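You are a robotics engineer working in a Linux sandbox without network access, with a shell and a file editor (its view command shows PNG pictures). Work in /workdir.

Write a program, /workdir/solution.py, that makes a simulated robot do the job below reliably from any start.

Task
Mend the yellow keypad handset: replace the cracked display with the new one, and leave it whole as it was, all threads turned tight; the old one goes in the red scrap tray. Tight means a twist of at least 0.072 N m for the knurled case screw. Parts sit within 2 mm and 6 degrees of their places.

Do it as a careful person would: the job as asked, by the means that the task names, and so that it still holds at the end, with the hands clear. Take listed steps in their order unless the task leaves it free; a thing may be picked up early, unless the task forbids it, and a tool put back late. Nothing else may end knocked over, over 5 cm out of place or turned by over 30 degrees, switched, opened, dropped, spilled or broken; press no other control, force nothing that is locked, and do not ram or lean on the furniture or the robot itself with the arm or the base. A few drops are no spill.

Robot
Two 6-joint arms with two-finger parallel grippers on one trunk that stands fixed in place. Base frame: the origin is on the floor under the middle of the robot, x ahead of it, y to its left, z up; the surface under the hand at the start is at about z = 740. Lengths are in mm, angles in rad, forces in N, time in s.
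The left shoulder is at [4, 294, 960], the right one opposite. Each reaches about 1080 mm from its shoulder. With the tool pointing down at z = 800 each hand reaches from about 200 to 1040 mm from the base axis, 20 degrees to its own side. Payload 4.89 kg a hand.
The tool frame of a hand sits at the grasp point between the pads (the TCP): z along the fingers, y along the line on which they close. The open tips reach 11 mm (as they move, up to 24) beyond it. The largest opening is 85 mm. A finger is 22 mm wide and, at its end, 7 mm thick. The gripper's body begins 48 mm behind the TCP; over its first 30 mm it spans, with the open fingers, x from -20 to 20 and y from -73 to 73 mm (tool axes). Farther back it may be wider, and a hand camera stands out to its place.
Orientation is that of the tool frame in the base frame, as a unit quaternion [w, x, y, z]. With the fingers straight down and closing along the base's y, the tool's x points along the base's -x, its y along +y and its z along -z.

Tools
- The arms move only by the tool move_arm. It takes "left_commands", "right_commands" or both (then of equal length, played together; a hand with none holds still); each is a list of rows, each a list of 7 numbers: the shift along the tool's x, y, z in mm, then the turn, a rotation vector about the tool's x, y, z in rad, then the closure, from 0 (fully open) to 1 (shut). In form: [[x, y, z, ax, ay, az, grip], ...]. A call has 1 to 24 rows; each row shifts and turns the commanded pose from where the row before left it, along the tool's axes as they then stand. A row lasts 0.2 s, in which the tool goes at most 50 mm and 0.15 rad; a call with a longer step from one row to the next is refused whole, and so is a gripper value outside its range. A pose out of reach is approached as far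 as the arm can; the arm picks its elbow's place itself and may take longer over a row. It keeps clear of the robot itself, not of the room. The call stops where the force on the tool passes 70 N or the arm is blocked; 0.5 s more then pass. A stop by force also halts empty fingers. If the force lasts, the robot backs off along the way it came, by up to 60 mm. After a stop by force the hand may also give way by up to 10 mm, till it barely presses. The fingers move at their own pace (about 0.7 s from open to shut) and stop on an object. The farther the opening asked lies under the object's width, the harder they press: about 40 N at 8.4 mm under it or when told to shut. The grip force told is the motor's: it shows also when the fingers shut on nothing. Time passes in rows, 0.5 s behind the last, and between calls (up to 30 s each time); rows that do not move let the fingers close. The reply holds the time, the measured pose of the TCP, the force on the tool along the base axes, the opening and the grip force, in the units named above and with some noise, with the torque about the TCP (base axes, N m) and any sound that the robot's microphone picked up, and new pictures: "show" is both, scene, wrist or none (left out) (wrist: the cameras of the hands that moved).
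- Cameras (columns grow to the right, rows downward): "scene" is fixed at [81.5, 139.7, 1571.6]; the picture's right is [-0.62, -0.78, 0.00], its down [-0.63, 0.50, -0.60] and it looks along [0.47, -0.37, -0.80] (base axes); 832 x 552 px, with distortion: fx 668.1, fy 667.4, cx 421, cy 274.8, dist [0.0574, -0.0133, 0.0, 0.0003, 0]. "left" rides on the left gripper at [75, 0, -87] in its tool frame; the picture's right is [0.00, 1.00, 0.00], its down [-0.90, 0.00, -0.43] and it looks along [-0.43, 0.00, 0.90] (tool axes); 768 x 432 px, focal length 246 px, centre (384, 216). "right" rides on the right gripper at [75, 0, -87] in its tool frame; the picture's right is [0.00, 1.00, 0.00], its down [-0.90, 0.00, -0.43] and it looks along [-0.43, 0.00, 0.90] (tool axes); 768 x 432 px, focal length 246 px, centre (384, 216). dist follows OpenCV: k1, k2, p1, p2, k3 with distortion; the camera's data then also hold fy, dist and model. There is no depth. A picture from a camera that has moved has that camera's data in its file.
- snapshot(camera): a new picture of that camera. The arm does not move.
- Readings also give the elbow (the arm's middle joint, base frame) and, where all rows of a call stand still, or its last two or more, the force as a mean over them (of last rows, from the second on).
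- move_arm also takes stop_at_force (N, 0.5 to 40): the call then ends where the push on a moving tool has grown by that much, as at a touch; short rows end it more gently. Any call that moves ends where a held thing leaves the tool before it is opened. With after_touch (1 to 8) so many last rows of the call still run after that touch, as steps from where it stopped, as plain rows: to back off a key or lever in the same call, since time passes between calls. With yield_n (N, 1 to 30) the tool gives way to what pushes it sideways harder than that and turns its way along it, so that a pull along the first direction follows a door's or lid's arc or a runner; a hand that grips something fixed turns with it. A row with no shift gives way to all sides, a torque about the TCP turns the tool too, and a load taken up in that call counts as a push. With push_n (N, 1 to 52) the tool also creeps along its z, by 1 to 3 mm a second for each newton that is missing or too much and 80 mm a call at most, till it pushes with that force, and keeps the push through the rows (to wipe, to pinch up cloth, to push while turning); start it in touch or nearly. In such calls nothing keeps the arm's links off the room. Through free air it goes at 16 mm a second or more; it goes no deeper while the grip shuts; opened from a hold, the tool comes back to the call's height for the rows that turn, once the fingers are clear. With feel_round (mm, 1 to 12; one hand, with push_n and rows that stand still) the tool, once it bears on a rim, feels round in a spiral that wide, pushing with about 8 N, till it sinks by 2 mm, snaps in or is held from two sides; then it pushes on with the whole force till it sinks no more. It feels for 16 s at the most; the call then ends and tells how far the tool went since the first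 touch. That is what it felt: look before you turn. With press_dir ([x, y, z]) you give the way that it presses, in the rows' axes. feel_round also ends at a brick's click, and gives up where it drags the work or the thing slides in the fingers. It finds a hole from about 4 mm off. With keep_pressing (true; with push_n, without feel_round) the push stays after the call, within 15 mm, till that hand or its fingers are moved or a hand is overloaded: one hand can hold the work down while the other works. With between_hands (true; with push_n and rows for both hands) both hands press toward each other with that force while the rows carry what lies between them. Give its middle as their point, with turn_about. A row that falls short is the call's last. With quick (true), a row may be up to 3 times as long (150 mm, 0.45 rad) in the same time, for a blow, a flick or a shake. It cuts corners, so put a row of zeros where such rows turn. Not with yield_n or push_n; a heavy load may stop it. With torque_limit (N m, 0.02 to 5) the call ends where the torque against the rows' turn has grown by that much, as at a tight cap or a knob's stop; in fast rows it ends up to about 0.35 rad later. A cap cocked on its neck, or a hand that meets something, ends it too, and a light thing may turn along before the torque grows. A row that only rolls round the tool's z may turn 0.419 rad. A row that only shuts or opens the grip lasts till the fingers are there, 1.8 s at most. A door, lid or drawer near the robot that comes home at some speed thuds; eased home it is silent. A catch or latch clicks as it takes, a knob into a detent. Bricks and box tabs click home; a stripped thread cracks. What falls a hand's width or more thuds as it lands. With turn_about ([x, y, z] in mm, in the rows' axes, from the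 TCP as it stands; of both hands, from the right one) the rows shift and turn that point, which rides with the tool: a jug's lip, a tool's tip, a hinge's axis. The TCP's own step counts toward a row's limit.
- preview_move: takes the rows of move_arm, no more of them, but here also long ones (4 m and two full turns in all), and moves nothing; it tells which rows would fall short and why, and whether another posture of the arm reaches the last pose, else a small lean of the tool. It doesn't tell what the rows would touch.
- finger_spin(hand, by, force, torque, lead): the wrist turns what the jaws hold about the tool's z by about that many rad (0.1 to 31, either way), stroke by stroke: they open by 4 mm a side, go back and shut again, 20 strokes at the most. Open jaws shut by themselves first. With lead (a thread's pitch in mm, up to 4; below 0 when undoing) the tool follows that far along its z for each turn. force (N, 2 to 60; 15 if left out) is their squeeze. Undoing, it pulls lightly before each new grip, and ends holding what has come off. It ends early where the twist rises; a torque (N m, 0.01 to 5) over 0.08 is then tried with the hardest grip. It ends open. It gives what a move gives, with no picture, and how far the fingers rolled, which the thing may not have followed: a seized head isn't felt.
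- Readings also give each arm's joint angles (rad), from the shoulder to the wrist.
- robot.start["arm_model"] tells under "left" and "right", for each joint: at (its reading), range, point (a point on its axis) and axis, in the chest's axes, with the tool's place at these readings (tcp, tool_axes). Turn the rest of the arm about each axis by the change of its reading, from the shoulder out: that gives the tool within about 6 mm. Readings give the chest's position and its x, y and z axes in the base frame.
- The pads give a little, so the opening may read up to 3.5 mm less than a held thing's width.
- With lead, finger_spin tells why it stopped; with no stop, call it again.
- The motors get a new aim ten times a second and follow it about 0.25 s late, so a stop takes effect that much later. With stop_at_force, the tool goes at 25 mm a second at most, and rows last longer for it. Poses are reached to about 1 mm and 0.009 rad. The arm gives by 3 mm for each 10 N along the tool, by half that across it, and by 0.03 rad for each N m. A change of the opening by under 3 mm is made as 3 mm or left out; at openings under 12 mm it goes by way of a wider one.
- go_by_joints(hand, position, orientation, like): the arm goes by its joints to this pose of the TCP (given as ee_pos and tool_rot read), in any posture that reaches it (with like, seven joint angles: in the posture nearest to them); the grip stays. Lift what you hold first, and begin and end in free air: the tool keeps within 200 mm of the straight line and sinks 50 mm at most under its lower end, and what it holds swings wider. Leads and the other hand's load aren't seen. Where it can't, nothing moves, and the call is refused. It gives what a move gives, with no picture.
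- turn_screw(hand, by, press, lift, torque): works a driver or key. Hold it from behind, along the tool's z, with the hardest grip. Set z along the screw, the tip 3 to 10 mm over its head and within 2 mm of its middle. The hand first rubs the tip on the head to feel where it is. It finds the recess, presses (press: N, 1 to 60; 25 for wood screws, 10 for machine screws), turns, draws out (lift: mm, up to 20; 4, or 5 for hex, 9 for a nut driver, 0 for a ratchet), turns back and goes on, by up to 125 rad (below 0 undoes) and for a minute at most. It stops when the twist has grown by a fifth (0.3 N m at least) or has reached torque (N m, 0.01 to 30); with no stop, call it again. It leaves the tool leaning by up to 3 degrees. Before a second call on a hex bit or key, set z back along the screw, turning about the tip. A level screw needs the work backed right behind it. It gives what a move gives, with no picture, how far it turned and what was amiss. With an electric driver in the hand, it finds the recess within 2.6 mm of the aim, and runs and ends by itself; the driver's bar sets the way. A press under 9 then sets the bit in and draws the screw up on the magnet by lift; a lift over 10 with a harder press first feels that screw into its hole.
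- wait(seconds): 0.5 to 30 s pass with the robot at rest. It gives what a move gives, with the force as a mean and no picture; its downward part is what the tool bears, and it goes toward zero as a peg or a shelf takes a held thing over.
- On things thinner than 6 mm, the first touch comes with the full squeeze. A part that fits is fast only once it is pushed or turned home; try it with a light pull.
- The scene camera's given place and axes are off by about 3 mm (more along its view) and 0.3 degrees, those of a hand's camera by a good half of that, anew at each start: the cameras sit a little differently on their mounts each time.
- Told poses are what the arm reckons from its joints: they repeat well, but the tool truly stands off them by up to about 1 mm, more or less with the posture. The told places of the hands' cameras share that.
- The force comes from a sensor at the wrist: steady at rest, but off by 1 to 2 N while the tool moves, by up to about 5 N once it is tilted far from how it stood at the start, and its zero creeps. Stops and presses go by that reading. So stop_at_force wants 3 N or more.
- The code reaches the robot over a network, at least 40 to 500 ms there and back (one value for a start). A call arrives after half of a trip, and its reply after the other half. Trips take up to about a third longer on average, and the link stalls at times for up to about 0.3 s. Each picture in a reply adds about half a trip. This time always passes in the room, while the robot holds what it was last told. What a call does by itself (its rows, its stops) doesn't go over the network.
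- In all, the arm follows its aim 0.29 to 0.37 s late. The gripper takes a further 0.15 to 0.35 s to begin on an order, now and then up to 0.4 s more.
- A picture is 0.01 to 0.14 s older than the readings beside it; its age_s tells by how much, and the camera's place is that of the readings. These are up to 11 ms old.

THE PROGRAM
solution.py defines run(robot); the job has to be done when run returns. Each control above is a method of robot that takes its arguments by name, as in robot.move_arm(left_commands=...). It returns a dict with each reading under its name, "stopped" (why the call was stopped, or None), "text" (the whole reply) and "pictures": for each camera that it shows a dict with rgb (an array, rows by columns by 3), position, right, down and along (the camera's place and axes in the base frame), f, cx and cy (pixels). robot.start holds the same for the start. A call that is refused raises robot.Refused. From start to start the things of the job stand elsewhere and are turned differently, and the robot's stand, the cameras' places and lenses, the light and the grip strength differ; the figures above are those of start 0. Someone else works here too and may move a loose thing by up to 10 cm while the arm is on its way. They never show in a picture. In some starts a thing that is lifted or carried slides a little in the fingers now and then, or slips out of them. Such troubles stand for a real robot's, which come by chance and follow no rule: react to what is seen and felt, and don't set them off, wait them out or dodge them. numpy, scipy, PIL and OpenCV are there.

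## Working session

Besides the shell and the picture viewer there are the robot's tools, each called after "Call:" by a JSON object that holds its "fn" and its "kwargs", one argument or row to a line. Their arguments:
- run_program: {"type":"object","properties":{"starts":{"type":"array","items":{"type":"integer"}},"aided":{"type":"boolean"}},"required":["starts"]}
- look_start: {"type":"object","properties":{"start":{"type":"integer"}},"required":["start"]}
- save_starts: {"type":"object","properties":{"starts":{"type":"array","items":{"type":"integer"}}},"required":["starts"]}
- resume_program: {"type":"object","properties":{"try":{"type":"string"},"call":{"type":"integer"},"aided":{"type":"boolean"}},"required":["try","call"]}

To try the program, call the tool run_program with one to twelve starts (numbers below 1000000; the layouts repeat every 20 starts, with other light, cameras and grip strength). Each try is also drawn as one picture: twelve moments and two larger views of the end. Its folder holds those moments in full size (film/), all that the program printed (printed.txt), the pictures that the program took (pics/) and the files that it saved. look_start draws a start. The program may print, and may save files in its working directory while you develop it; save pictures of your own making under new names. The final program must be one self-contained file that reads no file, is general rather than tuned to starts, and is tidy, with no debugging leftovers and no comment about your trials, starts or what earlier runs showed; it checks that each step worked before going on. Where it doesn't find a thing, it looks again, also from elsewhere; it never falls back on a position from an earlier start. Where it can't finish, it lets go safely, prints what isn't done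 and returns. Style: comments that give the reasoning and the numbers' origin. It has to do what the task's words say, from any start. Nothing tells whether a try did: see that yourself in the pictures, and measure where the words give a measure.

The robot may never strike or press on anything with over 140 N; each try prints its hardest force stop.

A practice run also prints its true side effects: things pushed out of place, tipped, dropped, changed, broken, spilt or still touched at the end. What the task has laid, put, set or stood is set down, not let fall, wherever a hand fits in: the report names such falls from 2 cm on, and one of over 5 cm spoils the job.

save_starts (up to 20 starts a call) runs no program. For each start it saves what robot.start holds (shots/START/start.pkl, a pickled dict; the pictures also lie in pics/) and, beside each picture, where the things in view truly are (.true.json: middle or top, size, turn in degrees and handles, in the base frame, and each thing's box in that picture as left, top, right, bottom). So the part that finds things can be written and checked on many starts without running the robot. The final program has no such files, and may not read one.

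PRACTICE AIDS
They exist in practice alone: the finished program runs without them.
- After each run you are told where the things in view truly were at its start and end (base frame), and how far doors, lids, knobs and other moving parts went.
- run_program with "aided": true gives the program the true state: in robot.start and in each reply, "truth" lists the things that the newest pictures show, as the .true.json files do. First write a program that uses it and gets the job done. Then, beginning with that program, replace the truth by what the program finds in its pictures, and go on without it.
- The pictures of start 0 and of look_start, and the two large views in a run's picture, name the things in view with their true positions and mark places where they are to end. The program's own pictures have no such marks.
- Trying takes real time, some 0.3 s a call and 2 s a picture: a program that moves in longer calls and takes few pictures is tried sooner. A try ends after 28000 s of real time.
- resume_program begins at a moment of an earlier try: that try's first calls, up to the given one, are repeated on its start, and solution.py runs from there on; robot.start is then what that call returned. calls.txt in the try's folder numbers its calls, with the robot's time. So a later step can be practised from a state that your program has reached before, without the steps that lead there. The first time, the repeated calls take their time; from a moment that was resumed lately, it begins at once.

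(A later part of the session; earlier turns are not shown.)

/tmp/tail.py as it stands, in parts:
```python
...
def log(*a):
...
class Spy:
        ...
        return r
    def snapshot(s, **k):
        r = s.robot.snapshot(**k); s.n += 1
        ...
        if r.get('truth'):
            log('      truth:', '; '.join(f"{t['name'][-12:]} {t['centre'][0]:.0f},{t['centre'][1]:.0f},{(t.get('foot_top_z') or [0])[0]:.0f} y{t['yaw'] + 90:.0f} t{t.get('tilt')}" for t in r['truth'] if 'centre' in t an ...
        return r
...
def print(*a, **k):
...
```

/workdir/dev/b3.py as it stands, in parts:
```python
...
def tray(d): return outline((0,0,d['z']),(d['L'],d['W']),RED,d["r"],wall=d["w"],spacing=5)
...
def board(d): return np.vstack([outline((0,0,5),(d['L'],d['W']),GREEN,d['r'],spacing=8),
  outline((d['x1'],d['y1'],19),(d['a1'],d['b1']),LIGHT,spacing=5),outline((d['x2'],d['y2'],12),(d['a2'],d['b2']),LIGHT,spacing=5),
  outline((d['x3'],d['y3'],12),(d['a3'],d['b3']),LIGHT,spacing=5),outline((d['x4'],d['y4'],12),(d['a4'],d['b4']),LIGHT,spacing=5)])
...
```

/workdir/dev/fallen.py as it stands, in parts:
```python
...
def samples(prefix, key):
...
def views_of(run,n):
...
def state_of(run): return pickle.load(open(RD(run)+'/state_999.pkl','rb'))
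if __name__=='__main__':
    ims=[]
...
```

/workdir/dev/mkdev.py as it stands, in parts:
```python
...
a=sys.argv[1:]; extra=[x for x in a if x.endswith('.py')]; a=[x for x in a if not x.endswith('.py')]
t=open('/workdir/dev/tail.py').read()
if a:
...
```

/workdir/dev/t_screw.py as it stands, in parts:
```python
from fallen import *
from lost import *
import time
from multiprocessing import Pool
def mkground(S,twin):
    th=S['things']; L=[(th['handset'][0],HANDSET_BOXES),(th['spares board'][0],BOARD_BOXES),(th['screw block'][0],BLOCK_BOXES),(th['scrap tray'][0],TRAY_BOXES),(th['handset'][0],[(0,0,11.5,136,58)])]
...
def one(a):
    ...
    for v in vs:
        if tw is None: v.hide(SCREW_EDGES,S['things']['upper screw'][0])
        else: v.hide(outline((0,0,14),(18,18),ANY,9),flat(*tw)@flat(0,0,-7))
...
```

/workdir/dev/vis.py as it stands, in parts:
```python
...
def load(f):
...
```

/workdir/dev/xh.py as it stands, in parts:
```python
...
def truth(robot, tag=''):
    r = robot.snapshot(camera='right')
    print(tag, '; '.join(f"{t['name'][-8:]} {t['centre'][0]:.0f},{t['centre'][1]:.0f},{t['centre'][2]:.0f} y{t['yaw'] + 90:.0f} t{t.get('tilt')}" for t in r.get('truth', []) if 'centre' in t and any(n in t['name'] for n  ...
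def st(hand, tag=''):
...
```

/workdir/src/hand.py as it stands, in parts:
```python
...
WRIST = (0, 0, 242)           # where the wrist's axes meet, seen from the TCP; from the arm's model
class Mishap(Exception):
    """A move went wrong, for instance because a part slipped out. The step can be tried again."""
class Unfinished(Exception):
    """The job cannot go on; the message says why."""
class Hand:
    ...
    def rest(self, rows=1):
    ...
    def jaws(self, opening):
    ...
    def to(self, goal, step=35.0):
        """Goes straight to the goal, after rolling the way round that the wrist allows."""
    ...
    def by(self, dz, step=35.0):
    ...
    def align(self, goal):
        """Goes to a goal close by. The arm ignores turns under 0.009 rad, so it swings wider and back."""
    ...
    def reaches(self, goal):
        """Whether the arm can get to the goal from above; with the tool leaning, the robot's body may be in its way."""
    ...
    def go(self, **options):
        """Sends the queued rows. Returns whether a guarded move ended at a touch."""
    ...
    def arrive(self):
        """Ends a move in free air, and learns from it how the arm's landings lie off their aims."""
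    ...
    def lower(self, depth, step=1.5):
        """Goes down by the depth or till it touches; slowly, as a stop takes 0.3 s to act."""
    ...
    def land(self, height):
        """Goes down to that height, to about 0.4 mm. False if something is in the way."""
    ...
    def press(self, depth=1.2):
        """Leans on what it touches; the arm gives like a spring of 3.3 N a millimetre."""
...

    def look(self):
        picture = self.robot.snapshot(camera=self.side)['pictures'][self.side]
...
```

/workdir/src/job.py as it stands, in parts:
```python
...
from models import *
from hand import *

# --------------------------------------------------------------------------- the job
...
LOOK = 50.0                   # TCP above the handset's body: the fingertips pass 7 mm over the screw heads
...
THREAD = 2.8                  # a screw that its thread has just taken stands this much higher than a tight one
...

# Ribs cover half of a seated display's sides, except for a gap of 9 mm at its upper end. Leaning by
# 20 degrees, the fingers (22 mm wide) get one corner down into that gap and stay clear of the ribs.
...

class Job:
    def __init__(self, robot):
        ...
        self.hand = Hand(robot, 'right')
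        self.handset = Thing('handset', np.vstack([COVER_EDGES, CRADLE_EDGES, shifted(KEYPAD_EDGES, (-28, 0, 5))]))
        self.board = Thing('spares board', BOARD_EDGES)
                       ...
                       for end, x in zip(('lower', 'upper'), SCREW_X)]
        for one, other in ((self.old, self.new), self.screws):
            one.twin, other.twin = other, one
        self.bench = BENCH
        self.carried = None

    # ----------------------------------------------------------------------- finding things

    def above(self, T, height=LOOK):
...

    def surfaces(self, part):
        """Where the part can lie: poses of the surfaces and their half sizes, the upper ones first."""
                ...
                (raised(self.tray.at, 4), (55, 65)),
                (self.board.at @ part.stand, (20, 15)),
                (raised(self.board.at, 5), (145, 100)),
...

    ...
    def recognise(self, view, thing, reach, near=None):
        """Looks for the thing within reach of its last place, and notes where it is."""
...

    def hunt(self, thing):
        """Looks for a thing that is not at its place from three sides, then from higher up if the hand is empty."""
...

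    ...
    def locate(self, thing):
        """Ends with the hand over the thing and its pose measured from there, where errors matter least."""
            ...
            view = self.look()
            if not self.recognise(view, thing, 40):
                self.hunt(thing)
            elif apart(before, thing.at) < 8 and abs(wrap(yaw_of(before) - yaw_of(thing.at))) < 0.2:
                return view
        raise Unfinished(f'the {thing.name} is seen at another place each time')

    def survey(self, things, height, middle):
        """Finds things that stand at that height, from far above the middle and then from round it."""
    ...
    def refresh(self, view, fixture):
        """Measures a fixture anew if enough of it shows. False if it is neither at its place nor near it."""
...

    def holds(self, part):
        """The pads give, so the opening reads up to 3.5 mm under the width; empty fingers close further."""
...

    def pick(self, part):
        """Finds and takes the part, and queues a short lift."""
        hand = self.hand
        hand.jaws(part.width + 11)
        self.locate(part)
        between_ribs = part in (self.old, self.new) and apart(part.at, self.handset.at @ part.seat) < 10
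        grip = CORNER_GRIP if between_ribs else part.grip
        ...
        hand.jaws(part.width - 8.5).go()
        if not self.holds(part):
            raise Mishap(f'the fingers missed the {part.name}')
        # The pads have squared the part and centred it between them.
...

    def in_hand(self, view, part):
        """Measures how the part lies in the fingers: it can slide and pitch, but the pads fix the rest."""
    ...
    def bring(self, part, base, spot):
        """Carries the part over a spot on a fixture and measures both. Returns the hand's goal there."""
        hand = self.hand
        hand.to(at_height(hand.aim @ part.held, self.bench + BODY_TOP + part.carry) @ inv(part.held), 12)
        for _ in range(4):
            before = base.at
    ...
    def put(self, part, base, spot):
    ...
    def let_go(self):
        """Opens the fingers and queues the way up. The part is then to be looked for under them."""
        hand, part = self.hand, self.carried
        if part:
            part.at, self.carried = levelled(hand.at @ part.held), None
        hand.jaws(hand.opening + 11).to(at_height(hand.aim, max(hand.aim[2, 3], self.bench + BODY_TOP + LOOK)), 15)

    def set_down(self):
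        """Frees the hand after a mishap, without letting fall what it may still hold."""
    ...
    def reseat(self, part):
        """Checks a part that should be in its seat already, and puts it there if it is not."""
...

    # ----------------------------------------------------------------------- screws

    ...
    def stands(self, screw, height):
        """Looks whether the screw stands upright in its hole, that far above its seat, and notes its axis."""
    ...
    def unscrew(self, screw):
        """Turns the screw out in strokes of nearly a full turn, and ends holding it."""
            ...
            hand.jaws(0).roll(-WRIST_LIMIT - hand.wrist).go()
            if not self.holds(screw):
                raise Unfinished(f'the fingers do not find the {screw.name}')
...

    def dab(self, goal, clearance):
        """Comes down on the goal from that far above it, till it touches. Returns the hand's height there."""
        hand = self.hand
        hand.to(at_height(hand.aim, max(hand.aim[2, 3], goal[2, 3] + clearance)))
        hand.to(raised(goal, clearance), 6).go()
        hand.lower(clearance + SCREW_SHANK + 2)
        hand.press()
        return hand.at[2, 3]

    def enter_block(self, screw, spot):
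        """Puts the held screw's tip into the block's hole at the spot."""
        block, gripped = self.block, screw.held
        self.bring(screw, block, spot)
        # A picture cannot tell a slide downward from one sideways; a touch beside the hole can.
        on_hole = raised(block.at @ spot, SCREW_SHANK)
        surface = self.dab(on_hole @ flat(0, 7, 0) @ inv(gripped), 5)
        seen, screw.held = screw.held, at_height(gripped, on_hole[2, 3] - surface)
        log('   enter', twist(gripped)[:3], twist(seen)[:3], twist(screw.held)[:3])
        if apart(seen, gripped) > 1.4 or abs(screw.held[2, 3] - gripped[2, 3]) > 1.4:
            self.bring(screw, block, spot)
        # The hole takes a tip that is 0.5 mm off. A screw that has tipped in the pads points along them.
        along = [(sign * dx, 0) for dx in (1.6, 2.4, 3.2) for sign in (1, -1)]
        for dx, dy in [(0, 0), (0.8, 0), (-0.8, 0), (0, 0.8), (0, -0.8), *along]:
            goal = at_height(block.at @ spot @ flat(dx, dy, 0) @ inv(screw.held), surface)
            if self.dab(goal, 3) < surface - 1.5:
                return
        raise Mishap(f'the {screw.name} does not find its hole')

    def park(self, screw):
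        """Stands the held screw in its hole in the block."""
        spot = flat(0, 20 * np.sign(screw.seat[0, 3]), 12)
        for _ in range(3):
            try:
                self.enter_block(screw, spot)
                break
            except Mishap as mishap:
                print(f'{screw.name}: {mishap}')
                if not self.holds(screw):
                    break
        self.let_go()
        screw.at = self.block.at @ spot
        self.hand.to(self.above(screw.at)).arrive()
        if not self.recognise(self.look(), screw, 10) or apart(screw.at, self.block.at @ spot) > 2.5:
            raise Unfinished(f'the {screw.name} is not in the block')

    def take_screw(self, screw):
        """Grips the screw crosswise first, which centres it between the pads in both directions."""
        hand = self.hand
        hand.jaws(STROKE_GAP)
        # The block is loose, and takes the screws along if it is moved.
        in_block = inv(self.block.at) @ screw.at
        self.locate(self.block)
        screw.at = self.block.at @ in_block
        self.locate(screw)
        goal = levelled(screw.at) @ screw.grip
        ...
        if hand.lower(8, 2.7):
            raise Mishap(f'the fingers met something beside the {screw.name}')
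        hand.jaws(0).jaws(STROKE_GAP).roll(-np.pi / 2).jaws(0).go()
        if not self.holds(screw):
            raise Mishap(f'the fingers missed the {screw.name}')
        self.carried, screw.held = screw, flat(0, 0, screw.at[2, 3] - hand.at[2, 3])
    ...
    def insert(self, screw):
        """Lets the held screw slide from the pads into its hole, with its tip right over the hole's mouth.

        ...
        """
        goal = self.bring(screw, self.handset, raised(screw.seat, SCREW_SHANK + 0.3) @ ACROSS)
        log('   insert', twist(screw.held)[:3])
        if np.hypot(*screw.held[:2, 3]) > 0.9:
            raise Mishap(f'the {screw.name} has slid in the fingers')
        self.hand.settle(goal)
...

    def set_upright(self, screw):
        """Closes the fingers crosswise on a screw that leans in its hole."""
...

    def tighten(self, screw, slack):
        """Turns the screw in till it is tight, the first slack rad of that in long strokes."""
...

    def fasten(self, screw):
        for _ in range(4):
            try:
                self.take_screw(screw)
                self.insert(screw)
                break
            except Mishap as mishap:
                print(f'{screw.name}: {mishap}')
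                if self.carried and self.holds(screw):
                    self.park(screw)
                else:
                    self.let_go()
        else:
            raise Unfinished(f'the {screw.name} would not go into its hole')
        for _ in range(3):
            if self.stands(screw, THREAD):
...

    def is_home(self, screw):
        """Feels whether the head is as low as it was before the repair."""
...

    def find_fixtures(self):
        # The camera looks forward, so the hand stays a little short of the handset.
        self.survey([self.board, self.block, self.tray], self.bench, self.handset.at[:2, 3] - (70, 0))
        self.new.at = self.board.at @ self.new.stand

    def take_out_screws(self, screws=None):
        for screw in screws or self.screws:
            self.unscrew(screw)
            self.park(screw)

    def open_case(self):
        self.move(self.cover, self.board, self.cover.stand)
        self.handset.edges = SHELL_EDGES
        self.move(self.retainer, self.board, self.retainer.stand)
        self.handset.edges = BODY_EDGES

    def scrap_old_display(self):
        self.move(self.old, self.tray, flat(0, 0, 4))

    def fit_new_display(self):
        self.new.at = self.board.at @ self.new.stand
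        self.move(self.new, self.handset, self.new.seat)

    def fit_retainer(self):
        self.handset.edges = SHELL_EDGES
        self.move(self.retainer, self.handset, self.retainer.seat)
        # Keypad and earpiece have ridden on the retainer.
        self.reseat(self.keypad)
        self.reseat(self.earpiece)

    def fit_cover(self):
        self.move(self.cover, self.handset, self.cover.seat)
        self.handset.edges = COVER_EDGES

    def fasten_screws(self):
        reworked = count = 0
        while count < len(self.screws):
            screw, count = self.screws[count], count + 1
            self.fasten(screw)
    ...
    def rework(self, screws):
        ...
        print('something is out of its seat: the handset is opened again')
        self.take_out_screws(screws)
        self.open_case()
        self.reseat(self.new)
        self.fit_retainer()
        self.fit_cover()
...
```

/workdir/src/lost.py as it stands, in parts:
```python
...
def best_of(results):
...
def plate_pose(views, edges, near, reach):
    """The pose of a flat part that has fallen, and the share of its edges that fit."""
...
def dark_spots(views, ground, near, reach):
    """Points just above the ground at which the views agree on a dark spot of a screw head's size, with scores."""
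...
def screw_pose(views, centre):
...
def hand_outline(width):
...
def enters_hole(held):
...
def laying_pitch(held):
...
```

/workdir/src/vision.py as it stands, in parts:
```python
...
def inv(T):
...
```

```bash
cd /workdir; cat > src/things.py <<'E'
from vision import *
from models import *
from lost import *

# --------------------------------------------------------------------------- what is known of each thing

# Ribs cover half of a seated display's sides, except for a gap of 9 mm at its upper end. Leaning by
# 20 degrees, the fingers (22 mm wide) get one corner down into that gap and stay clear of the ribs.
CORNER_GRIP = flat(20.2, 0, 0.5) @ pitched(np.radians(20)) @ flat(-11, 0, finger_reach(44))
CLEARING = (-50, 0, 5)        # the free middle of the spares board


class Thing:
    """Something that is known by its edges; `at` is the pose in which it was last seen."""

    def __init__(self, name, edges, boxes, period=2 * np.pi, proof=0.6):
        self.name, self.edges, self.boxes = name, edges, boxes
        self.period = period          # the turn after which it looks the same
        self.proof = proof            # share of its edges that must fit at a new place; more for plain shapes
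        self.at = None
        self.twin = None              # another thing that looks like it


class Part(Thing):
    """A flat thing that is carried, as a rule by its two long sides."""

    carry = 17.0                      # height above the handset's body: clear of all, yet under 5 cm from the bench
    play = (12, 3, 0.1)               # how far it may be off its stand: sideways, upward and in tilt
    turns = (0, 1.2, -1.2, 2.4, -2.4)   # a search covers 0.6 rad either way

    def __init__(self, name, edges, width, tips, ends, seat, store, stand, grip_x=0.0, hover=4.0, **looks):
        half_length, _, height = np.abs(edges[:, :3]).max(0)
        super().__init__(name, edges, [(0, 0, height, 2 * half_length, width)], **looks)
        self.width = width
        self.tips = tips              # the fingertips' height above its underside
        self.slack = height - tips    # how far what lies under the fingers may keep them above their lowest aim
        self.ends = ends              # middle and width of the stretch by which it can be taken lengthwise
        self.seat = flat(*seat)       # its place in the handset's frame
        self.store, self.stand = store, flat(*stand)   # the fixture that it is put aside on, and its place there
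        self.grip = flat(grip_x, 0, tips + finger_reach(width))   # the hand's pose in its frame
        self.hover = hover            # from this height on it may meet something on its way into the seat
        self.held, self.span = None, width   # its pose in the hand's frame and its width between the pads

    def is_stored(self):
        off = inv(self.store.at @ self.stand) @ self.at
        return np.all(np.array([np.abs(off[:2, 3]).max(), off[2, 3], tilt_of(off)]) < self.play)

    def fallen_pose(self, views, near, ground):
        """Its likeliest pose within 130 mm of near, and how well that fits."""
        return plate_pose(views, self.edges, near, 130)

    def grips(self, usual):
        """Ways to take it as it lies: the hand's pose, the width between the pads and a handicap.

        A part that leans on one long side leaves no room for a finger there, but its ends are free.
        The fingers aim 1.5 mm low, as the height that was seen may be off by that.
        """
        middle, length = self.ends
        lengthwise = flat(middle, 0, self.tips + finger_reach(length), np.pi / 2)
        for grip, width, handicap in ((usual, self.width, 0), (lengthwise, length, 1),
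                                      (lengthwise @ flat(0, 0, 0, np.pi), length, 1)):
            for slide in (0, 6, -6):
                yield raised(self.at @ grip @ flat(slide, 0, 0), -1.5), width, handicap + abs(slide) / 6


class Screw(Part):
    """A case screw, which is taken by its knurled head."""

    carry = 25.0
    play = (2.5, 3, 0.1)
    turns = (0, 0)

    def __init__(self, name, x, block):
        super().__init__(name, SCREW_EDGES, 14, 1.4, None, (x, 0, COVER_TOP), block, (0, 20 * np.sign(x), 12),
                         period=0, proof=0.8)
        self.slack = 1.8

    def fallen_pose(self, views, near, ground):
        results = [(near, 0.0)]
        for centre, darkness in dark_spots(views, ground, near, 130):
            T, share = screw_pose(views, centre)
            # Weighted so, a screw scores like a flat part: above 0.75, where other dark spots stay under 0.65.
            results.append((T, 0.82 * share + 0.41 * darkness))
        return best_of(results)

    def grips(self, usual):
        """Grips across the head or from end to end; the more upright it can then be set down, the better."""
        head, axis = self.at @ HEAD_MIDDLE, self.at[:3, 2]
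        for yaw in np.arctan2(axis[1], axis[0]) + np.arange(8) * np.pi / 4:
            for pitch in (0, 0.45, -0.45, 0.7):
                for slide in (0, 6, -6):
                    # The fingertips reach 2.2 mm beyond the head's middle, as they do in the usual grip.
                    goal = flat(*head[:3, 3], yaw) @ pitched(pitch) @ flat(slide, 0, finger_reach(self.width) - 2.2)
                    held = inv(goal) @ self.at
                    if not 0.2 < abs(held[1, 2]) < 0.95:
                        turn = laying_pitch(held)
                        yield goal, self.width, 4 * tilt_of(pitched(turn) @ held) + abs(turn) + abs(slide) / 12
E
python - <<'E'
p='/workdir/src/hand.py'; s=open(p).read()
s=s.replace('''    def look(self):''','''    def holds(self, width):
        """The pads give, so the opening reads up to 3.5 mm under the width; empty fingers close further."""
        return abs(self.opening - width + 1) < 3

    def look(self):''')
open(p,'w').write(s)

p='/workdir/src/job.py'; s=open(p).read()
def rep(a,b,n=1):
    global s
    assert s.count(a)>=1,a
    if n: assert s.count(a)==n,(a,s.count(a))
    s=s.replace(a,b)
def between(a,b,new):
    global s
    i=s.index(a); j=s.index(b,i); s=s[:i]+new+s[j:]
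rep('from hand import *\n','from lost import *\nfrom hand import *\nfrom things import *\n')
between('# Ribs cover half','class Job:','\n')
between("        self.handset = Thing(","        for one, other in",'''        self.handset = Thing('handset', np.vstack([COVER_EDGES, CRADLE_EDGES, shifted(KEYPAD_EDGES, (-28, 0, 5))]),
                             HANDSET_BOXES)
        self.board = board = Thing('spares board', BOARD_EDGES, BOARD_BOXES)
        self.block = Thing('screw block', BLOCK_EDGES, BLOCK_BOXES, np.pi, proof=0.8)
        self.tray = Thing('scrap tray', TRAY_EDGES, TRAY_BOXES, np.pi, proof=0.5)
        # The fingers ride off a part unless they cover 2.5 mm of its side, so thin ones are taken low.
        # Cover and retainer are shells: their rims hang 10 and 4 mm below the tops of their stands.
        # Both are too long for the fingers, which take them lengthwise through their windows.
        self.cover = Part('cover', COVER_EDGES, 58, 3.0, (-3.3, 9), (0, 0, 0), board, (55, 50, 9), hover=13.0)
        self.retainer = Part('retainer', RETAINER_EDGES, 50, 1.8, (-26.1, 54.4), (0, 0, 0), board, (73, -50, 12),
                             grip_x=-5.0, hover=7.0)
        self.retainer.boxes += RIDER_BOXES
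        self.keypad = Part('keypad', KEYPAD_EDGES, 42, 1.4, (0, 42), (-28, 0, 5), board, CLEARING)
        self.earpiece = Part('earpiece', EARPIECE_EDGES, 22, 0.8, (0, 8.6), (47, 0, 5), board, CLEARING, period=np.pi)
        self.new = Part('new display', DISPLAY_EDGES, 44, 0.8, (0, 46), (20, 0, 0), board, (-100, -60, 12))
        self.old = Part('cracked display', DISPLAY_EDGES, 44, 0.8, (0, 46), (20, 0, 0), self.tray, (0, 0, 4))
        self.old.play = (35, 14, 1.0)   # anywhere in the tray will do
        self.screws = [Screw(f'{end} screw', x, self.block) for end, x in zip(('lower', 'upper'), SCREW_X)]
        self.parts = [self.cover, self.retainer, self.old, self.new, *self.screws]
''')
rep('''        self.bench = BENCH
        self.carried = None
''','''        self.bench = BENCH
        self.far_limit = np.inf
        self.carried = None
''')
rep('(self.board.at @ part.stand, (20, 15)),','(part.store.at @ part.stand, (20, 15)),')
rep('''    def surfaces(self, part):''','''    def lookout(self, T, yaw, height=LOOK):
        """A pose from which to search round T, as near to it as leaflet and wall allow."""
        return self.above(flat(min(T[0, 3], self.far_limit - 60), max(T[1, 3], self.hand.right_limit + 10), 0, yaw), height)

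    def surfaces(self, part):''')
between('    def hunt(self, thing):','    def look(self):','''    def hunt(self, fixture):
        """Looks for a fixture that is not at its place from three sides, and from higher up if the hand is empty."""
        for height, reach in [(LOOK, 130)] if self.carried else [(100, 130), (220, 260)]:
            for yaw in (0, np.pi / 2, -np.pi / 2):
                self.hand.to(self.lookout(fixture.at, yaw, height)).arrive()
                if self.recognise(self.look(), fixture, reach):
                    return
        raise Unfinished(f'the {fixture.name} is not to be found')

''')
rep('''            if not self.recognise(view, thing, 40):
                self.hunt(thing)
''','''            if not self.recognise(view, thing, 40):
                if isinstance(thing, Part):
                    raise Mishap('it does not lie where it was')
                self.hunt(thing)
''')
between('    def holds(self, part):','    def in_hand(','''    def still_holds(self):
        return self.carried and self.hand.holds(self.carried.span)

    def usual_grip(self, part):
        between_ribs = part in (self.old, self.new) and apart(part.at, self.handset.at @ part.seat) < 10
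        return CORNER_GRIP if between_ribs else part.grip

    def grasp(self, part, goal, width, clearance):
        """Feels its way down to the goal from that far above it, takes the part and queues a short lift."""
        hand = self.hand
        hand.align(at_height(goal, max(hand.aim[2, 3], goal[2, 3] + clearance))).to(raised(goal, clearance)).go()
        if not hand.land(goal[2, 3]) and hand.at[2, 3] > goal[2, 3] + 1.2:
            raise Mishap('the fingers met something beside it')
        # 8.4 mm under the width gives the full grip.
        hand.jaws(width - 8.5).go()
        if not hand.holds(width):
            raise Mishap('the fingers missed it')
        # The pads have squared the part and centred it between them; only x and z are as the hand landed.
        self.carried, part.span, part.held = part, width, inv(goal) @ part.at
        part.held[[0, 2], 3] = (inv(hand.at) @ part.at)[[0, 2], 3]
        hand.by(6, 3)

''')
rep('''        if not self.holds(part):
            raise Mishap(f'the {part.name} slipped out')''','''        if not self.still_holds():
            raise Mishap('it slipped out')''')
rep('''        hand.to(at_height(hand.aim @ part.held, self.bench + BODY_TOP + part.carry) @ inv(part.held), 12)
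''','''        hand.to(self.above(hand.aim @ part.held, part.carry) @ inv(part.held), 12)
''')
between('    def set_down(self):','    # ----------------------------------------------------------------------- screws','''    def dab(self, goal, clearance):
        """Comes down on the goal from that far above it, till it touches. Returns the hand's height there."""
        hand = self.hand
        hand.to(at_height(hand.aim, max(hand.aim[2, 3], goal[2, 3] + clearance)))
        hand.to(raised(goal, clearance), 6).go()
        hand.lower(clearance + SCREW_SHANK + 2)
        hand.press()
        return hand.at[2, 3]

    def sits(self, part, base):
        """Looks where the part is, and whether that is its place on the base: its stand, or flat in its seat."""
        place = base.at @ (part.seat if base is self.handset else part.stand)
        part.at = place if apart(part.at, place) < 3 else part.at
        view = self.locate(part)
        if base is not self.handset:
            return part.is_stored()
        if apart(part.at, place) > 10:
            return False
        T, _ = view.fit(part.edges, part.at, SEATED)
        view.hide(part.edges, T)
        self.refresh(view, base)
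        off = twist(inv(base.at @ part.seat) @ T)
        log('   sits', part.name, off[:3], off[3:] * 1000)
        return np.hypot(*off[:2]) < 1.2 and off[2] < 1.2 and tilt_of(T) < 0.03 and abs(off[5]) < 0.03

    def move(self, part, base):
        """Takes the part to its place on the base, till it is seen to sit right there."""
        for _ in range(8):
            try:
                self.hand.jaws(part.width + 11)
                if self.sits(part, base):
                    return
                self.grasp(part, part.at @ self.usual_grip(part), part.width, 8)
                self.put(part, base, part.seat if base is self.handset else part.stand)
            except Mishap as mishap:
                self.rescue(part, mishap)
                if base is part.store and part.is_stored():
                    return
        raise Unfinished(f'the {part.name} would not go to its place')

    # ----------------------------------------------------------------------- parts that have fallen

    def ground(self, points, part):
        """The height of whatever stands under each of the points, apart from that part."""
        heights = np.full(points.shape[:-1], self.bench)
        for thing in (self.handset, self.board, self.block, self.tray, *self.parts):
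            local = apply(inv(levelled(thing.at)), points)
            for x, y, top, length, width in thing.boxes if thing is not part else ():
                inside = (np.abs(local[..., 0] - x) < length / 2) & (np.abs(local[..., 1] - y) < width / 2)
                heights = np.where(inside, np.maximum(heights, thing.at[2, 3] + top), heights)
        return heights

    def inspect(self, part, place, yaw):
        """Looks round the place from three sides. Returns the part's likeliest pose there, and how well it fits."""
        hand, views = self.hand, []
        hand.to(self.above(hand.aim)).jaws(85)
        for side in (np.pi / 2, -np.pi / 2, 0):
            hand.to(self.lookout(place, side)).arrive()
            views.append(hand.look())
            # Parts that have been put aside are not to be taken for this one.
            for other in self.parts:
                if other is part.twin or other is not part and other.is_stored():
                    views[-1].hide(other.edges, other.at)
        near = flat(*place[:2, 3], self.bench, yaw)
        T, share = part.fallen_pose(views, near, lambda points: self.ground(points, part))
        log('   inspect', part.name, twist(T), 'tilt', tilt_of(T), share)
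        return T, share

    def seek(self, part):
        """Finds a part however it lies: round where it was last, and else round each of the fixtures."""
        for turn in part.turns:
            yaw, found = yaw_of(part.at) + turn, []
            for place in (part.at, self.handset.at, self.block.at, self.board.at, self.tray.at):
                T, share = self.inspect(part, place, yaw)
                # What shows off to one side is measured again from close by.
                found.append(self.inspect(part, T, yaw) if share > 0.45 and apart(T, place) > 25 else (T, share))
                if found[-1][1] > 0.75:
                    break
            T, share = best_of(found)
            if share > 0.65:
                part.at = T
                return
        raise Unfinished(f'the {part.name} is not to be found')

    def take_up(self, part, tried):
        """Takes a part as it lies, by the best grip that is clear of everything and unlike those tried."""
        hand, options = self.hand, []
        for goal, width, handicap in part.grips(self.usual_grip(part)):
            points, wrist = apply(goal, hand_outline(width)), apply(goal, WRIST)
            rise = max(np.max(self.ground(points, part) - points[:, 2]), 0)
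            # Turned by more than 2.25 rad, the wrist would reach its end on the way to some places.
            if rise < part.slack and abs(yaw_of(goal)) < 2.25 and wrist[0] < self.far_limit and wrist[1] > hand.right_limit:
                # Grips within 12 mm and 0.4 rad of each other fail alike.
                alike = sum(np.linalg.norm(twist(inv(other) @ goal) * (1, 1, 1, 30, 30, 30)) < 12 for other in tried)
                options.append((handicap + rise + 3 * alike, raised(goal, rise), width))
        # From this height the fingers clear a cover that leans, whichever way they lean themselves.
        hand.to(self.above(hand.aim, 70)).go()
        log('   options', len(options))
        for cost, goal, width in sorted(options, key=lambda option: option[0]):
            if hand.reaches(goal):
                log('   take_up', cost, twist(goal), width, twist(inv(goal) @ part.at))
                tried.append(goal)
                hand.jaws(width + 11)
                return self.grasp(part, goal, width, 25)
        raise Unfinished(f'the fingers cannot get at the {part.name}')

    def stand_up(self, screw):
        """Sets down a screw that is held anyhow: into the block if it can, or else more upright than it was."""
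        hand, pitch, lean = self.hand, laying_pitch(screw.held), np.arctan2(*screw.held[[0, 2], 2])
        # The hand has to lean sideways, as the robot is close behind it. At the block it leans away from
        # the wall; on the board the screw's head goes to the left, so that the next grip does.
        if enters_hole(screw.held):
            base, spot = self.block, screw.stand @ flat(0, 0, 0, np.copysign(np.pi / 2, pitch) * (abs(pitch) > 0.1))
        else:
            base, spot = self.board, flat(*CLEARING, np.copysign(np.pi / 2, lean))
        hand.to(self.above(hand.aim, LOOK + 4), 12).to(self.above(base.at @ spot, LOOK + 4), 25).go()
        if base is self.block:
            screw.held = pose(screw.held[:3, 3]) @ pitched(lean)
            self.enter_block(screw, spot)
        else:
            head = pose((screw.held @ HEAD_MIDDLE)[:3, 3])
            self.dab(raised(base.at @ spot, 8) @ pitched(pitch) @ inv(head), 12)

    def is_seated(self, part):
        """Whether a part that has fallen is in its seat after all; a screw that leans there is set upright."""
        seat = self.handset.at @ part.seat
        if part not in self.screws:
            return np.linalg.norm(twist(inv(seat) @ part.at) * (1, 1, 1, 60, 60, 15)) < 4
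        if apart(part.at, seat) > 6 or tilt_of(part.at) > 0.6:
            return False
        if not self.stands(part, THREAD):
            self.set_upright(part)
        if not self.stands(part, THREAD):
            raise Mishap('it does not stand in its hole')
        return True

    def rescue(self, part, mishap):
        """After a mishap, finds the part and brings it to its stand, unless it has fallen into its seat."""
        tried = []
        for attempt in range(10):
            if mishap:
                print(f'{part.name}: {mishap}')
            try:
                # Fingers that have just lost a part need a moment to show it.
                self.hand.rest(3).go()
                if self.still_holds() and part in self.screws:
                    self.stand_up(part)
                elif self.still_holds():
                    self.dab(self.bring(part, part.store, part.stand), 13)
                self.let_go()
                self.seek(part)
                if part.is_stored() or attempt < 3 and self.is_seated(part):
                    return
                self.take_up(part, tried)
                mishap = None
            except Mishap as another:
                mishap = another
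        raise Unfinished(f'the {part.name} cannot be picked up')

''')
s=s.replace('not self.holds(screw)','not hand.holds(screw.width)')
between('    def dab(self, goal, clearance):\n        """Comes down on the goal from that far above it, till it touches. Returns the hand\'s height there."""\n        hand = self.hand\n        hand.to(at_height(hand.aim, max(hand.aim[2, 3], goal[2, 3] + clearance)))\n        hand.to(raised(goal, clearance), 6).go()\n        hand.lower(clearance + SCREW_SHANK + 2)\n        hand.press()\n        return hand.at[2, 3]\n\n    def enter_block','    def take_screw(','''    def enter_block(self, screw, spot):
        """Puts the held screw's tip into the block's hole at the spot. False if it does not find the hole."""
        block, gripped = self.block, screw.held
        self.bring(screw, block, spot)
        # A picture cannot tell a slide downward from one sideways; a touch beside the hole can.
        beside = raised(block.at @ spot, SCREW_SHANK) @ flat(0, 7, 0)
        surface = self.dab(beside @ inv(gripped), 5)
        seen, screw.held = screw.held, inv(at_height(beside @ inv(gripped), surface)) @ beside
        log('   enter', twist(gripped)[:3], twist(seen)[:3], twist(screw.held)[:3])
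        if max(np.linalg.norm((other - gripped)[:3, 3]) for other in (seen, screw.held)) > 1.4:
            self.bring(screw, block, spot)
        # The hole takes a tip that is 0.5 mm off. A screw that has tipped in the pads points along them.
        along = [(sign * dx, 0) for dx in (1.6, 2.4, 3.2) for sign in (1, -1)]
        for dx, dy in [(0, 0), (0.8, 0), (-0.8, 0), (0, 0.8), (0, -0.8), *along]:
            goal = at_height(block.at @ spot @ flat(dx, dy, 0) @ inv(screw.held), surface)
            if self.dab(goal, 3) < surface - 1.5:
                return True
        return False

    def take_out(self, screw):
        """Turns the screw out and stands it in its hole in the block."""
        for _ in range(3):
            try:
                self.unscrew(screw)
                if not self.enter_block(screw, screw.stand):
                    raise Mishap('it does not find its hole in the block')
                self.let_go()
                if self.sits(screw, self.block):
                    return
                raise Mishap('it does not stand in the block')
            except Mishap as mishap:
                self.rescue(screw, mishap)
                if screw.is_stored():
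                    return
                # It has fallen back, and the thread has taken it again by some unknown amount.
                self.tighten(screw, 29)
        raise Unfinished(f'the {screw.name} does not get into the block')

''')
rep('''        in_block = inv(self.block.at) @ screw.at
        self.locate(self.block)
        screw.at = self.block.at @ in_block
''','''        self.locate(self.block)
        screw.at = self.block.at @ screw.stand
''')
rep("raise Mishap(f'the fingers met something beside the {screw.name}')","raise Mishap('the fingers met something beside it')")
rep("raise Mishap(f'the fingers missed the {screw.name}')","raise Mishap('the fingers missed it')")
rep("raise Mishap(f'the {screw.name} has slid in the fingers')","raise Mishap('it has slid in the fingers')")
rep("raised(screw.seat, SCREW_SHANK + 0.3)","raised(screw.seat, SCREW_SHANK + 3)")
rep("with its tip right over the hole's mouth.","with its tip 3 mm over the hole's mouth.")
between('    def fasten(self, screw):','    def is_home(','''    def fasten(self, screw):
        for _ in range(5):
            try:
                if apart(screw.at, self.handset.at @ screw.seat) > 6:
                    self.take_screw(screw)
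                    self.insert(screw)
                if not self.stands(screw, THREAD):
                    raise Mishap('it does not stand in its hole')
                # The head seats after 30 rad or more.
                return self.tighten(screw, 29)
            except Mishap as mishap:
                self.rescue(screw, mishap)
        raise Unfinished(f'the {screw.name} would not go into its hole')

''')
between('    def find_fixtures(self):','    def fasten_screws(','''    def find_fixtures(self):
        # The camera looks forward, so the hand stays a little short of the handset.
        self.survey([self.board, self.block, self.tray], self.bench, self.handset.at[:2, 3] - (70, 0))
        self.new.at = self.board.at @ self.new.stand
        # Beyond the things of the job stand a leaflet and a wall, of which the wrist has to stay clear.
        self.far_limit = self.handset.at[0, 3] + 150
        self.hand.right_limit = min(self.tray.at[1, 3], self.block.at[1, 3]) - 25

    def take_out_screws(self):
        for screw in self.screws:
            self.take_out(screw)

    def open_case(self):
        self.move(self.cover, self.board)
        self.handset.edges = SHELL_EDGES
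        self.move(self.retainer, self.board)
        self.handset.edges = BODY_EDGES

    def scrap_old_display(self):
        self.move(self.old, self.tray)

    def fit_new_display(self):
        self.new.at = self.board.at @ self.new.stand
        self.move(self.new, self.handset)

    def fit_retainer(self):
        self.handset.edges = SHELL_EDGES
        self.move(self.retainer, self.handset)
        # Keypad and earpiece have ridden on the retainer, so they are moved only if they have shifted on it.
        for rider in (self.keypad, self.earpiece):
            rider.at = self.handset.at @ rider.seat
            self.move(rider, self.handset)

    def fit_cover(self):
        self.move(self.cover, self.handset)
        self.handset.edges = COVER_EDGES

''')
rep('''        self.take_out_screws(screws)
        self.open_case()
        self.reseat(self.new)
''','''        for screw in screws:
            self.take_out(screw)
        self.open_case()
        self.move(self.new, self.handset)
''')
rep('''        hand = self.hand
        hand.go()
        self.set_down()
''','''        hand, part = self.hand, self.carried
        hand.go()
        if self.still_holds():
            hand.lower((hand.at @ part.held)[2, 3] - self.bench + 3, 2.5)
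        self.let_go()
''')
open(p,'w').write(s)
E
grep -n "self.holds\|def dab\|set_down\|reseat\|self.pick\|\.park" src/job.py; python dev/mkdev.py; python -m pyflakes solution.py 2>&1 | head; python -c "import solution"
```

```text
263:    def dab(self, goal, clearance):
python3.13: No module named pyflakes
```

```bash
cd /workdir; python - <<'E'
p='/workdir/src/job.py'; s=open(p).read()
def rep(a,b,n=1):
    global s
    assert s.count(a)==n,(a,s.count(a))
    s=s.replace(a,b)
def between(a,b,new):
    global s
    i=s.index(a); j=s.index(b,i); s=s[:i]+new+s[j:]
between('    def is_seated(self, part):','    def rescue(','''    def is_seated(self, part):
        """Whether a part that has fallen is in its seat after all."""
        seat, fallen = self.handset.at @ part.seat, part.at
        if part not in self.screws:
            return np.linalg.norm(twist(inv(seat) @ fallen) * (1, 1, 1, 60, 60, 15)) < 4
        # A screw that its thread holds must not be pulled at, however far it is in.
        if apart(fallen, seat) < 5 and (self.stands(part, THREAD) or self.stands(part, 0)):
            return True
        part.at = fallen
        return False

''')
rep("for attempt in range(10):","for _ in range(10):")
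rep("if part.is_stored() or attempt < 3 and self.is_seated(part):","if part.is_stored() or self.is_seated(part):")
between('    def set_upright(self, screw):','    def tighten(','')
rep("hand.to(self.above(hand.aim)).jaws(85)","hand.jaws(85).to(self.above(hand.aim))")
open(p,'w').write(s)
E
cat > dev/x_inject.py <<'E'
# ---- practice only: lets parts go in mid-carry
DROP_P = {'screw': 0.6, 'other': 0.6}
_inj = dict(armed=None, rng=None, done=set(), step=0)
_bring0 = Job.bring
def _bring(job, part, base, spot):
    key = (part.name, base.name)
    if _inj['rng'] is None:
        st = job.robot.start
        _inj['rng'] = np.random.default_rng(int(st['pictures']['scene']['rgb'].sum()) % 1000003 if 'scene' in st.get('pictures', {}) else 1)
    if key not in _inj['done'] and 'rescue' not in [f.function for f in inspect.stack(0)]:
        _inj['done'].add(key)
        if _inj['rng'].random() < DROP_P['screw' if 'screw' in part.name else 'other']:
            _inj['armed'] = part
    return _bring0(job, part, base, spot)
Job.bring = _bring
_move0 = Spy.move_arm
def _move(s, **k):
    part = _inj['armed']
    if part is None: return _move0(s, **k)
    _inj['armed'] = None
    rows = [list(r) for r in k['right_commands']]
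    moving = [i for i, r in enumerate(rows) if np.linalg.norm(r[:3]) > 1]
    i = int(_inj['rng'].choice(moving)); shut = rows[-1][6]
    rows = rows[:i + 3]
    for r in rows[i:]: r[6] = 1 - (part.span + 6) / 85
    rows = rows[:20] + [[0, 0, 0, 0, 0, 0, 1 - (part.span + 6) / 85]] * 3 + [[0, 0, 0, 0, 0, 0, shut]]
    print('INJECT', part.name, 'row', i, 'of', len(k['right_commands']))
    r = _move0(s, right_commands=rows, show='none')
    r['stopped'] = 'the held thing left the tool (injected)'
    return r
Spy.move_arm = _move
E
python - <<'E'
p='/workdir/dev/tail.py'; s=open(p).read()
s=s.replace('''    def snapshot(s, **k):''','''    def preview_move(s, **k):
        r = s.robot.preview_move(**k); s.n += 1
        log(f"#{s.n} PREVIEW {r['text'][:200]!r}")
        return r
    def snapshot(s, **k):''')
s=s.replace('''{(t.get('foot_top_z') or [0])[0]:.0f} y''','''{t['centre'][2]:.0f} y''')
open(p,'w').write(s)
E
python dev/mkdev.py dev/x_inject.py; python -c "import solution"; sed -n '/def stands/,/def unscrew/p' src/job.py
```

```text
    def stands(self, screw, height):
        """Looks whether the screw stands upright in its hole, that far above its seat, and notes its axis."""
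        T, share = self.visit(screw).fit(HEAD_EDGES, raised(screw.at, height), UPRIGHT)
        log('   stands', twist(inv(screw.at) @ T)[:3], share)
        if share < 0.55 or apart(T, screw.at) > 1.5:
            return False
        screw.at = T
        return True

    def unscrew(self, screw):
```

```bash
cd /workdir/dev; cat > t_grips.py <<'E'
from fallen import *
import job as J
from job import *
from multiprocessing import Pool
J.log=lambda *a:None
class R:
    start=pickle.load(open('/workdir/shots/0/start.pkl','rb'))
def one(a):
    run,n,name,t=a
    S=state_of(run); jb=Job(R()); jb.bench=S['bench']
    th={x.name:x for x in [*vars(jb).values(),*jb.screws] if isinstance(x,Thing)}
    for k,x in th.items(): x.at=S['things'][k][0]
    jb.far_limit=jb.handset.at[0,3]+150; jb.hand.right_limit=jb.tray.at[1,3]-25
    part=th[name]
    order=['lower screw','upper screw','cover','retainer','cracked display','new display']
    for k in order[:order.index(name)]: th[k].at=th[k].store.at@th[k].stand
    vs=views_of(run,n)[2:]; c=np.array(t['centre'])
    if 'screw' in name:
        T,q=screw_pose(vs,c+(0,0,0.5))
    else: T,q=part.fallen_pose(vs,flat(c[0],c[1],jb.bench),None)
    part.at=T; O=[]; why=dict(rise=0,yaw=0,far=0,wall=0)
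    for goal,width,h in part.grips(jb.usual_grip(part)):
        pts,wr=apply(goal,hand_outline(width)),apply(goal,WRIST)
        rise=max(np.max(jb.ground(pts,part)-pts[:,2]),0)
        bad=[k for k,v in dict(rise=rise>=part.slack,yaw=abs(yaw_of(goal))>=2.25,far=wr[0]>=jb.far_limit,wall=wr[1]<=jb.hand.right_limit).items() if v]
        for k in bad: why[k]+=1
        if not bad: O.append((h+rise,rise,goal,width))
    O.sort(key=lambda o:o[0])
    txt='%s %-8s rel %s tilt %3d/%3d q %.2f stored %d n=%d '%(run[-2:]+run[:3],name[:8],(c-(*jb.handset.at[:2,3],740)).round(),t['tilt'],np.degrees(tilt_of(T)),q,part.is_stored(),len(O))
    if O:
        h,rise,g,w=O[0]; held=inv(g)@T
        txt+='cost %.1f rise %.1f w %.0f yaw %.0f tilt %.0f'%(h,rise,w,np.degrees(yaw_of(g)),np.degrees(tilt_of(g)))
        if 'screw' in name: txt+=' enters %d after %.0f'%(enters_hole(held),np.degrees(tilt_of(pitched(laying_pitch(held))@held)))
    else: txt+=str(why)
    return txt
if __name__=='__main__':
    A=[s for key in sys.argv[1:] for pre in ('051','052') for s in samples(pre,key)]
    for t in Pool(2).imap(one,A): print(t)
E
timeout 570 python t_grips.py screw cover retainer display
```

```text
62051 lower sc rel [-86. -90.   7.] tilt 180/ 50 q 0.30 stored 0 n=15 cost 0.7 rise 0.0 w 14 yaw 76 tilt 40 enters 1 after 0
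62051 upper sc rel [-130.   -1.    7.] tilt  90/ 90 q 0.81 stored 0 n=24 cost 3.9 rise 0.0 w 14 yaw -84 tilt 40 enters 0 after 48
63051 lower sc rel [ -70. -100.    7.] tilt 180/180 q 0.71 stored 0 n=14 cost 9.3 rise 0.6 w 14 yaw 0 tilt 26 enters 0 after 104
65051 upper sc rel [ -5. -81.   5.] tilt  48/ 51 q 0.76 stored 0 n=15 cost 0.7 rise 0.0 w 14 yaw 62 tilt 40 enters 1 after 0
66051 lower sc rel [ -96. -135.   19.] tilt   0/  0 q 0.75 stored 0 n=39 cost 0.0 rise 0.0 w 14 yaw 0 tilt 0 enters 1 after 0
66051 upper sc rel [  1. -54.   7.] tilt  11/  0 q 0.74 stored 0 n=22 cost 0.5 rise 0.5 w 14 yaw 0 tilt 0 enters 1 after 0
69051 upper sc rel [ 17. -89.   7.] tilt  90/ 91 q 0.79 stored 0 n=18 cost 4.0 rise 0.3 w 14 yaw 34 tilt 26 enters 0 after 48
70051 upper sc rel [-27. -79.   7.] tilt  90/ 90 q 0.76 stored 0 n=23 cost 3.9 rise 0.0 w 14 yaw 55 tilt 40 enters 0 after 48
71051 upper sc rel [ -69. -121.    7.] tilt   0/  0 q 0.75 stored 0 n=12 cost 0.0 rise 0.0 w 14 yaw 0 tilt 0 enters 1 after 0
60052 lower sc rel [ -91. -116.   17.] tilt  48/ 44 q 0.62 stored 0 n=15 cost 3.4 rise 0.0 w 14 yaw -97 tilt 0 enters 0 after 48
60052 upper sc rel [-57. -93.   7.] tilt   0/  0 q 0.75 stored 0 n=47 cost 0.0 rise 0.0 w 14 yaw 0 tilt 0 enters 1 after 0
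61052 lower sc rel [-105.  -68.    7.] tilt  90/ 90 q 0.82 stored 0 n=16 cost 4.0 rise 0.4 w 14 yaw 46 tilt 26 enters 0 after 48
61052 upper sc rel [   0. -105.    7.] tilt 180/ 65 q 0.52 stored 0 n=6 cost 3.7 rise 0.0 w 14 yaw 89 tilt 0 enters 0 after 48
62052 lower sc rel [-128.  -74.    7.] tilt  90/ 90 q 0.76 stored 0 n=23 cost 3.9 rise 0.0 w 14 yaw 61 tilt 40 enters 0 after 48
62052 upper sc rel [-16. -61.   7.] tilt   0/  0 q 0.77 stored 0 n=35 cost 0.0 rise 0.0 w 14 yaw 90 tilt 0 enters 1 after 0
63052 lower sc rel [-72. -89.   7.] tilt  90/ 88 q 0.69 stored 0 n=23 cost 3.9 rise 0.0 w 14 yaw 96 tilt 40 enters 0 after 48
63052 upper sc rel [38. -0. 34.] tilt 107/ 75 q 0.26 stored 0 n=0 {'rise': 48, 'yaw': 24, 'far': 3, 'wall': 0}
66052 lower sc rel [ -91. -134.   19.] tilt  90/ 90 q 0.74 stored 0 n=20 cost 4.1 rise 0.0 w 14 yaw 76 tilt 0 enters 0 after 48
66052 upper sc rel [ -6. -87.   7.] tilt  90/ 90 q 0.73 stored 0 n=22 cost 3.7 rise 0.1 w 14 yaw -90 tilt 26 enters 0 after 48
67052 lower sc rel [ -8. -54.   7.] tilt  90/ 91 q 0.62 stored 0 n=4 cost 6.9 rise 0.5 w 14 yaw 73 tilt 26 enters 0 after 92
67052 upper sc rel [-119.  -55.    7.] tilt  90/ 90 q 0.78 stored 0 n=24 cost 3.9 rise 0.0 w 14 yaw 53 tilt 40 enters 0 after 48
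68052 lower sc rel [ -33. -129.    7.] tilt  90/ 43 q 0.38 stored 0 n=5 cost 1.9 rise 1.4 w 14 yaw -16 tilt 40 enters 1 after 0
68052 upper sc rel [-102. -105.    7.] tilt  90/114 q 0.54 stored 0 n=0 {'rise': 21, 'yaw': 0, 'far': 0, 'wall': 9}
69052 lower sc rel [ -92. -141.   19.] tilt  90/ 87 q 0.77 stored 0 n=20 cost 4.1 rise 0.0 w 14 yaw 91 tilt 0 enters 0 after 48
69052 upper sc rel [ 32. -25.  40.] tilt 180/180 q 0.63 stored 0 n=35 cost 8.2 rise 0.0 w 14 yaw 90 tilt 26 enters 0 after 104
70052 lower sc rel [-63. -21.  40.] tilt  90/ 86 q 0.64 stored 0 n=27 cost 3.4 rise 0.0 w 14 yaw -84 tilt 40 enters 0 after 48
71052 lower sc rel [-62.  -5.  40.] tilt   0/  0 q 0.67 stored 0 n=55 cost 0.0 rise 0.0 w 14 yaw 0 tilt 0 enters 1 after 0
71052 upper sc rel [ -64. -100.    7.] tilt   0/  0 q 0.83 stored 0 n=43 cost 0.0 rise 0.0 w 14 yaw 0 tilt 0 enters 1 after 0
62051 cover    rel [ 1. 39. 22.] tilt  37/ 37 q 0.98 stored 0 n=9 cost 1.0 rise 0.0 w 9 yaw 91 tilt 38
67051 cover    rel [ 14. 153.  32.] tilt   0/  0 q 0.97 stored 0 n=9 cost 0.0 rise 0.0 w 58 yaw 2 tilt 0
68051 cover    rel [  4. 120.  21.] tilt   0/  0 q 0.94 stored 0 n=9 cost 0.0 rise 0.0 w 58 yaw -1 tilt 0
69051 cover    rel [-1. 15. 35.] tilt   5/  5 q 0.99 stored 0 n=9 cost 0.6 rise 0.6 w 58 yaw 2 tilt 5
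71051 cover    rel [-1. 10. 35.] tilt   4/  3 q 0.98 stored 0 n=9 cost 1.0 rise 0.0 w 58 yaw 0 tilt 4
60052 cover    rel [ 9. 83. 12.] tilt   2/  2 q 0.95 stored 0 n=9 cost 0.0 rise 0.0 w 58 yaw 11 tilt 2
61052 cover    rel [14. 77. 11.] tilt   9/  9 q 0.87 stored 0 n=9 cost 1.0 rise 0.0 w 9 yaw 89 tilt 9
62052 cover    rel [ 14. 127.  17.] tilt  11/ 11 q 0.92 stored 0 n=9 cost 0.0 rise 0.0 w 58 yaw -5 tilt 11
63052 cover    rel [ -1. 165.  19.] tilt  11/ 10 q 0.92 stored 0 n=9 cost 0.0 rise 0.0 w 58 yaw 4 tilt 11
66052 cover    rel [ 11. 103.  11.] tilt   9/  8 q 0.90 stored 0 n=9 cost 1.0 rise 0.0 w 9 yaw 88 tilt 9
67052 cover    rel [-0. 73. 15.] tilt  20/ 19 q 0.91 stored 0 n=9 cost 1.0 rise 0.0 w 9 yaw 98 tilt 20
68052 cover    rel [  3. 123.  11.] tilt   0/  0 q 0.94 stored 0 n=6 cost 1.0 rise 0.0 w 9 yaw 91 tilt 0
69052 cover    rel [ 5. 67. 18.] tilt   8/  7 q 0.92 stored 0 n=6 cost 1.0 rise 0.0 w 9 yaw 88 tilt 8
71052 cover    rel [ 6. 83. 18.] tilt  10/ 10 q 0.92 stored 0 n=9 cost 0.8 rise 0.8 w 58 yaw -3 tilt 10
65051 retainer rel [-14.  58.  30.] tilt   2/  1 q 0.84 stored 0 n=9 cost 0.0 rise 0.0 w 50 yaw -28 tilt 2
66051 retainer rel [ 9. 52. 14.] tilt  26/ 26 q 0.89 stored 0 n=6 cost 1.0 rise 0.0 w 54 yaw 90 tilt 26
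60052 retainer rel [ -1. -53.  14.] tilt  26/ 26 q 0.87 stored 0 n=6 cost 1.0 rise 0.0 w 54 yaw 90 tilt 26
61052 retainer rel [  1. -85.   8.] tilt  12/ 12 q 0.98 stored 0 n=6 cost 1.0 rise 0.0 w 54 yaw 90 tilt 12
62052 retainer rel [  1. -56.  13.] tilt  24/ 24 q 0.90 stored 0 n=8 cost 1.0 rise 0.0 w 54 yaw 90 tilt 25
63052 retainer rel [  0. -66.   8.] tilt  11/ 10 q 0.99 stored 0 n=6 cost 1.0 rise 0.0 w 54 yaw 90 tilt 11
66052 retainer rel [-0. -1. 27.] tilt   3/  3 q 0.97 stored 0 n=3 cost 0.0 rise 0.0 w 50 yaw 1 tilt 3
67052 retainer rel [ -5. -87.   9.] tilt  15/ 14 q 0.90 stored 0 n=6 cost 1.0 rise 0.0 w 54 yaw 100 tilt 15
68052 retainer rel [  5. -61.   9.] tilt  11/ 10 q 0.96 stored 0 n=6 cost 1.0 rise 0.0 w 54 yaw 85 tilt 11
69052 retainer rel [ -1. -13.  28.] tilt   4/  3 q 0.96 stored 0 n=3 cost 0.0 rise 0.0 w 50 yaw -2 tilt 4
71052 retainer rel [ -1. -17.  27.] tilt   5/  4 q 0.97 stored 0 n=5 cost 0.0 rise 0.0 w 50 yaw -1 tilt 5
66051 cracked  rel [ 38. -82.   2.] tilt   0/  0 q 0.90 stored 0 n=6 cost 1.6 rise 0.6 w 46 yaw 88 tilt 1
60052 cracked  rel [ 23. -18.  26.] tilt   2/  2 q 0.83 stored 0 n=7 cost 0.1 rise 0.1 w 44 yaw -0 tilt 3
60052 new disp rel [-95. 133.  14.] tilt  17/ 17 q 0.96 stored 0 n=9 cost 0.2 rise 0.2 w 44 yaw -2 tilt 17
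61052 cracked  rel [ 23. -10.  26.] tilt   2/  2 q 0.87 stored 0 n=5 cost 0.0 rise 0.0 w 44 yaw -3 tilt 3
62052 cracked  rel [ 35. -93.   6.] tilt  11/ 11 q 0.89 stored 0 n=6 cost 1.0 rise 0.0 w 46 yaw 89 tilt 12
62052 new disp rel [-17.  72.   6.] tilt   9/  9 q 0.86 stored 0 n=6 cost 1.0 rise 0.0 w 46 yaw 103 tilt 9
63052 cracked  rel [ 26. -67.  14.] tilt  12/ 12 q 0.87 stored 0 n=9 cost 0.0 rise 0.0 w 44 yaw -7 tilt 13
63052 new disp rel [-44.  59.   7.] tilt  12/ 12 q 0.93 stored 0 n=6 cost 1.0 rise 0.0 w 46 yaw 79 tilt 13
67052 cracked  rel [ 35. -93.  14.] tilt  17/ 16 q 0.87 stored 0 n=6 cost 1.0 rise 0.0 w 46 yaw 91 tilt 17
67052 new disp rel [-68.  96.  14.] tilt  18/ 18 q 0.89 stored 0 n=6 cost 1.0 rise 0.0 w 46 yaw 88 tilt 18
68052 cracked  rel [ 28. -90.  14.] tilt  21/ 21 q 0.79 stored 0 n=9 cost 0.9 rise 0.9 w 44 yaw -22 tilt 22
68052 new disp rel [-93. 105.   5.] tilt   8/  4 q 0.52 stored 0 n=6 cost 1.0 rise 0.0 w 46 yaw 93 tilt 5
```

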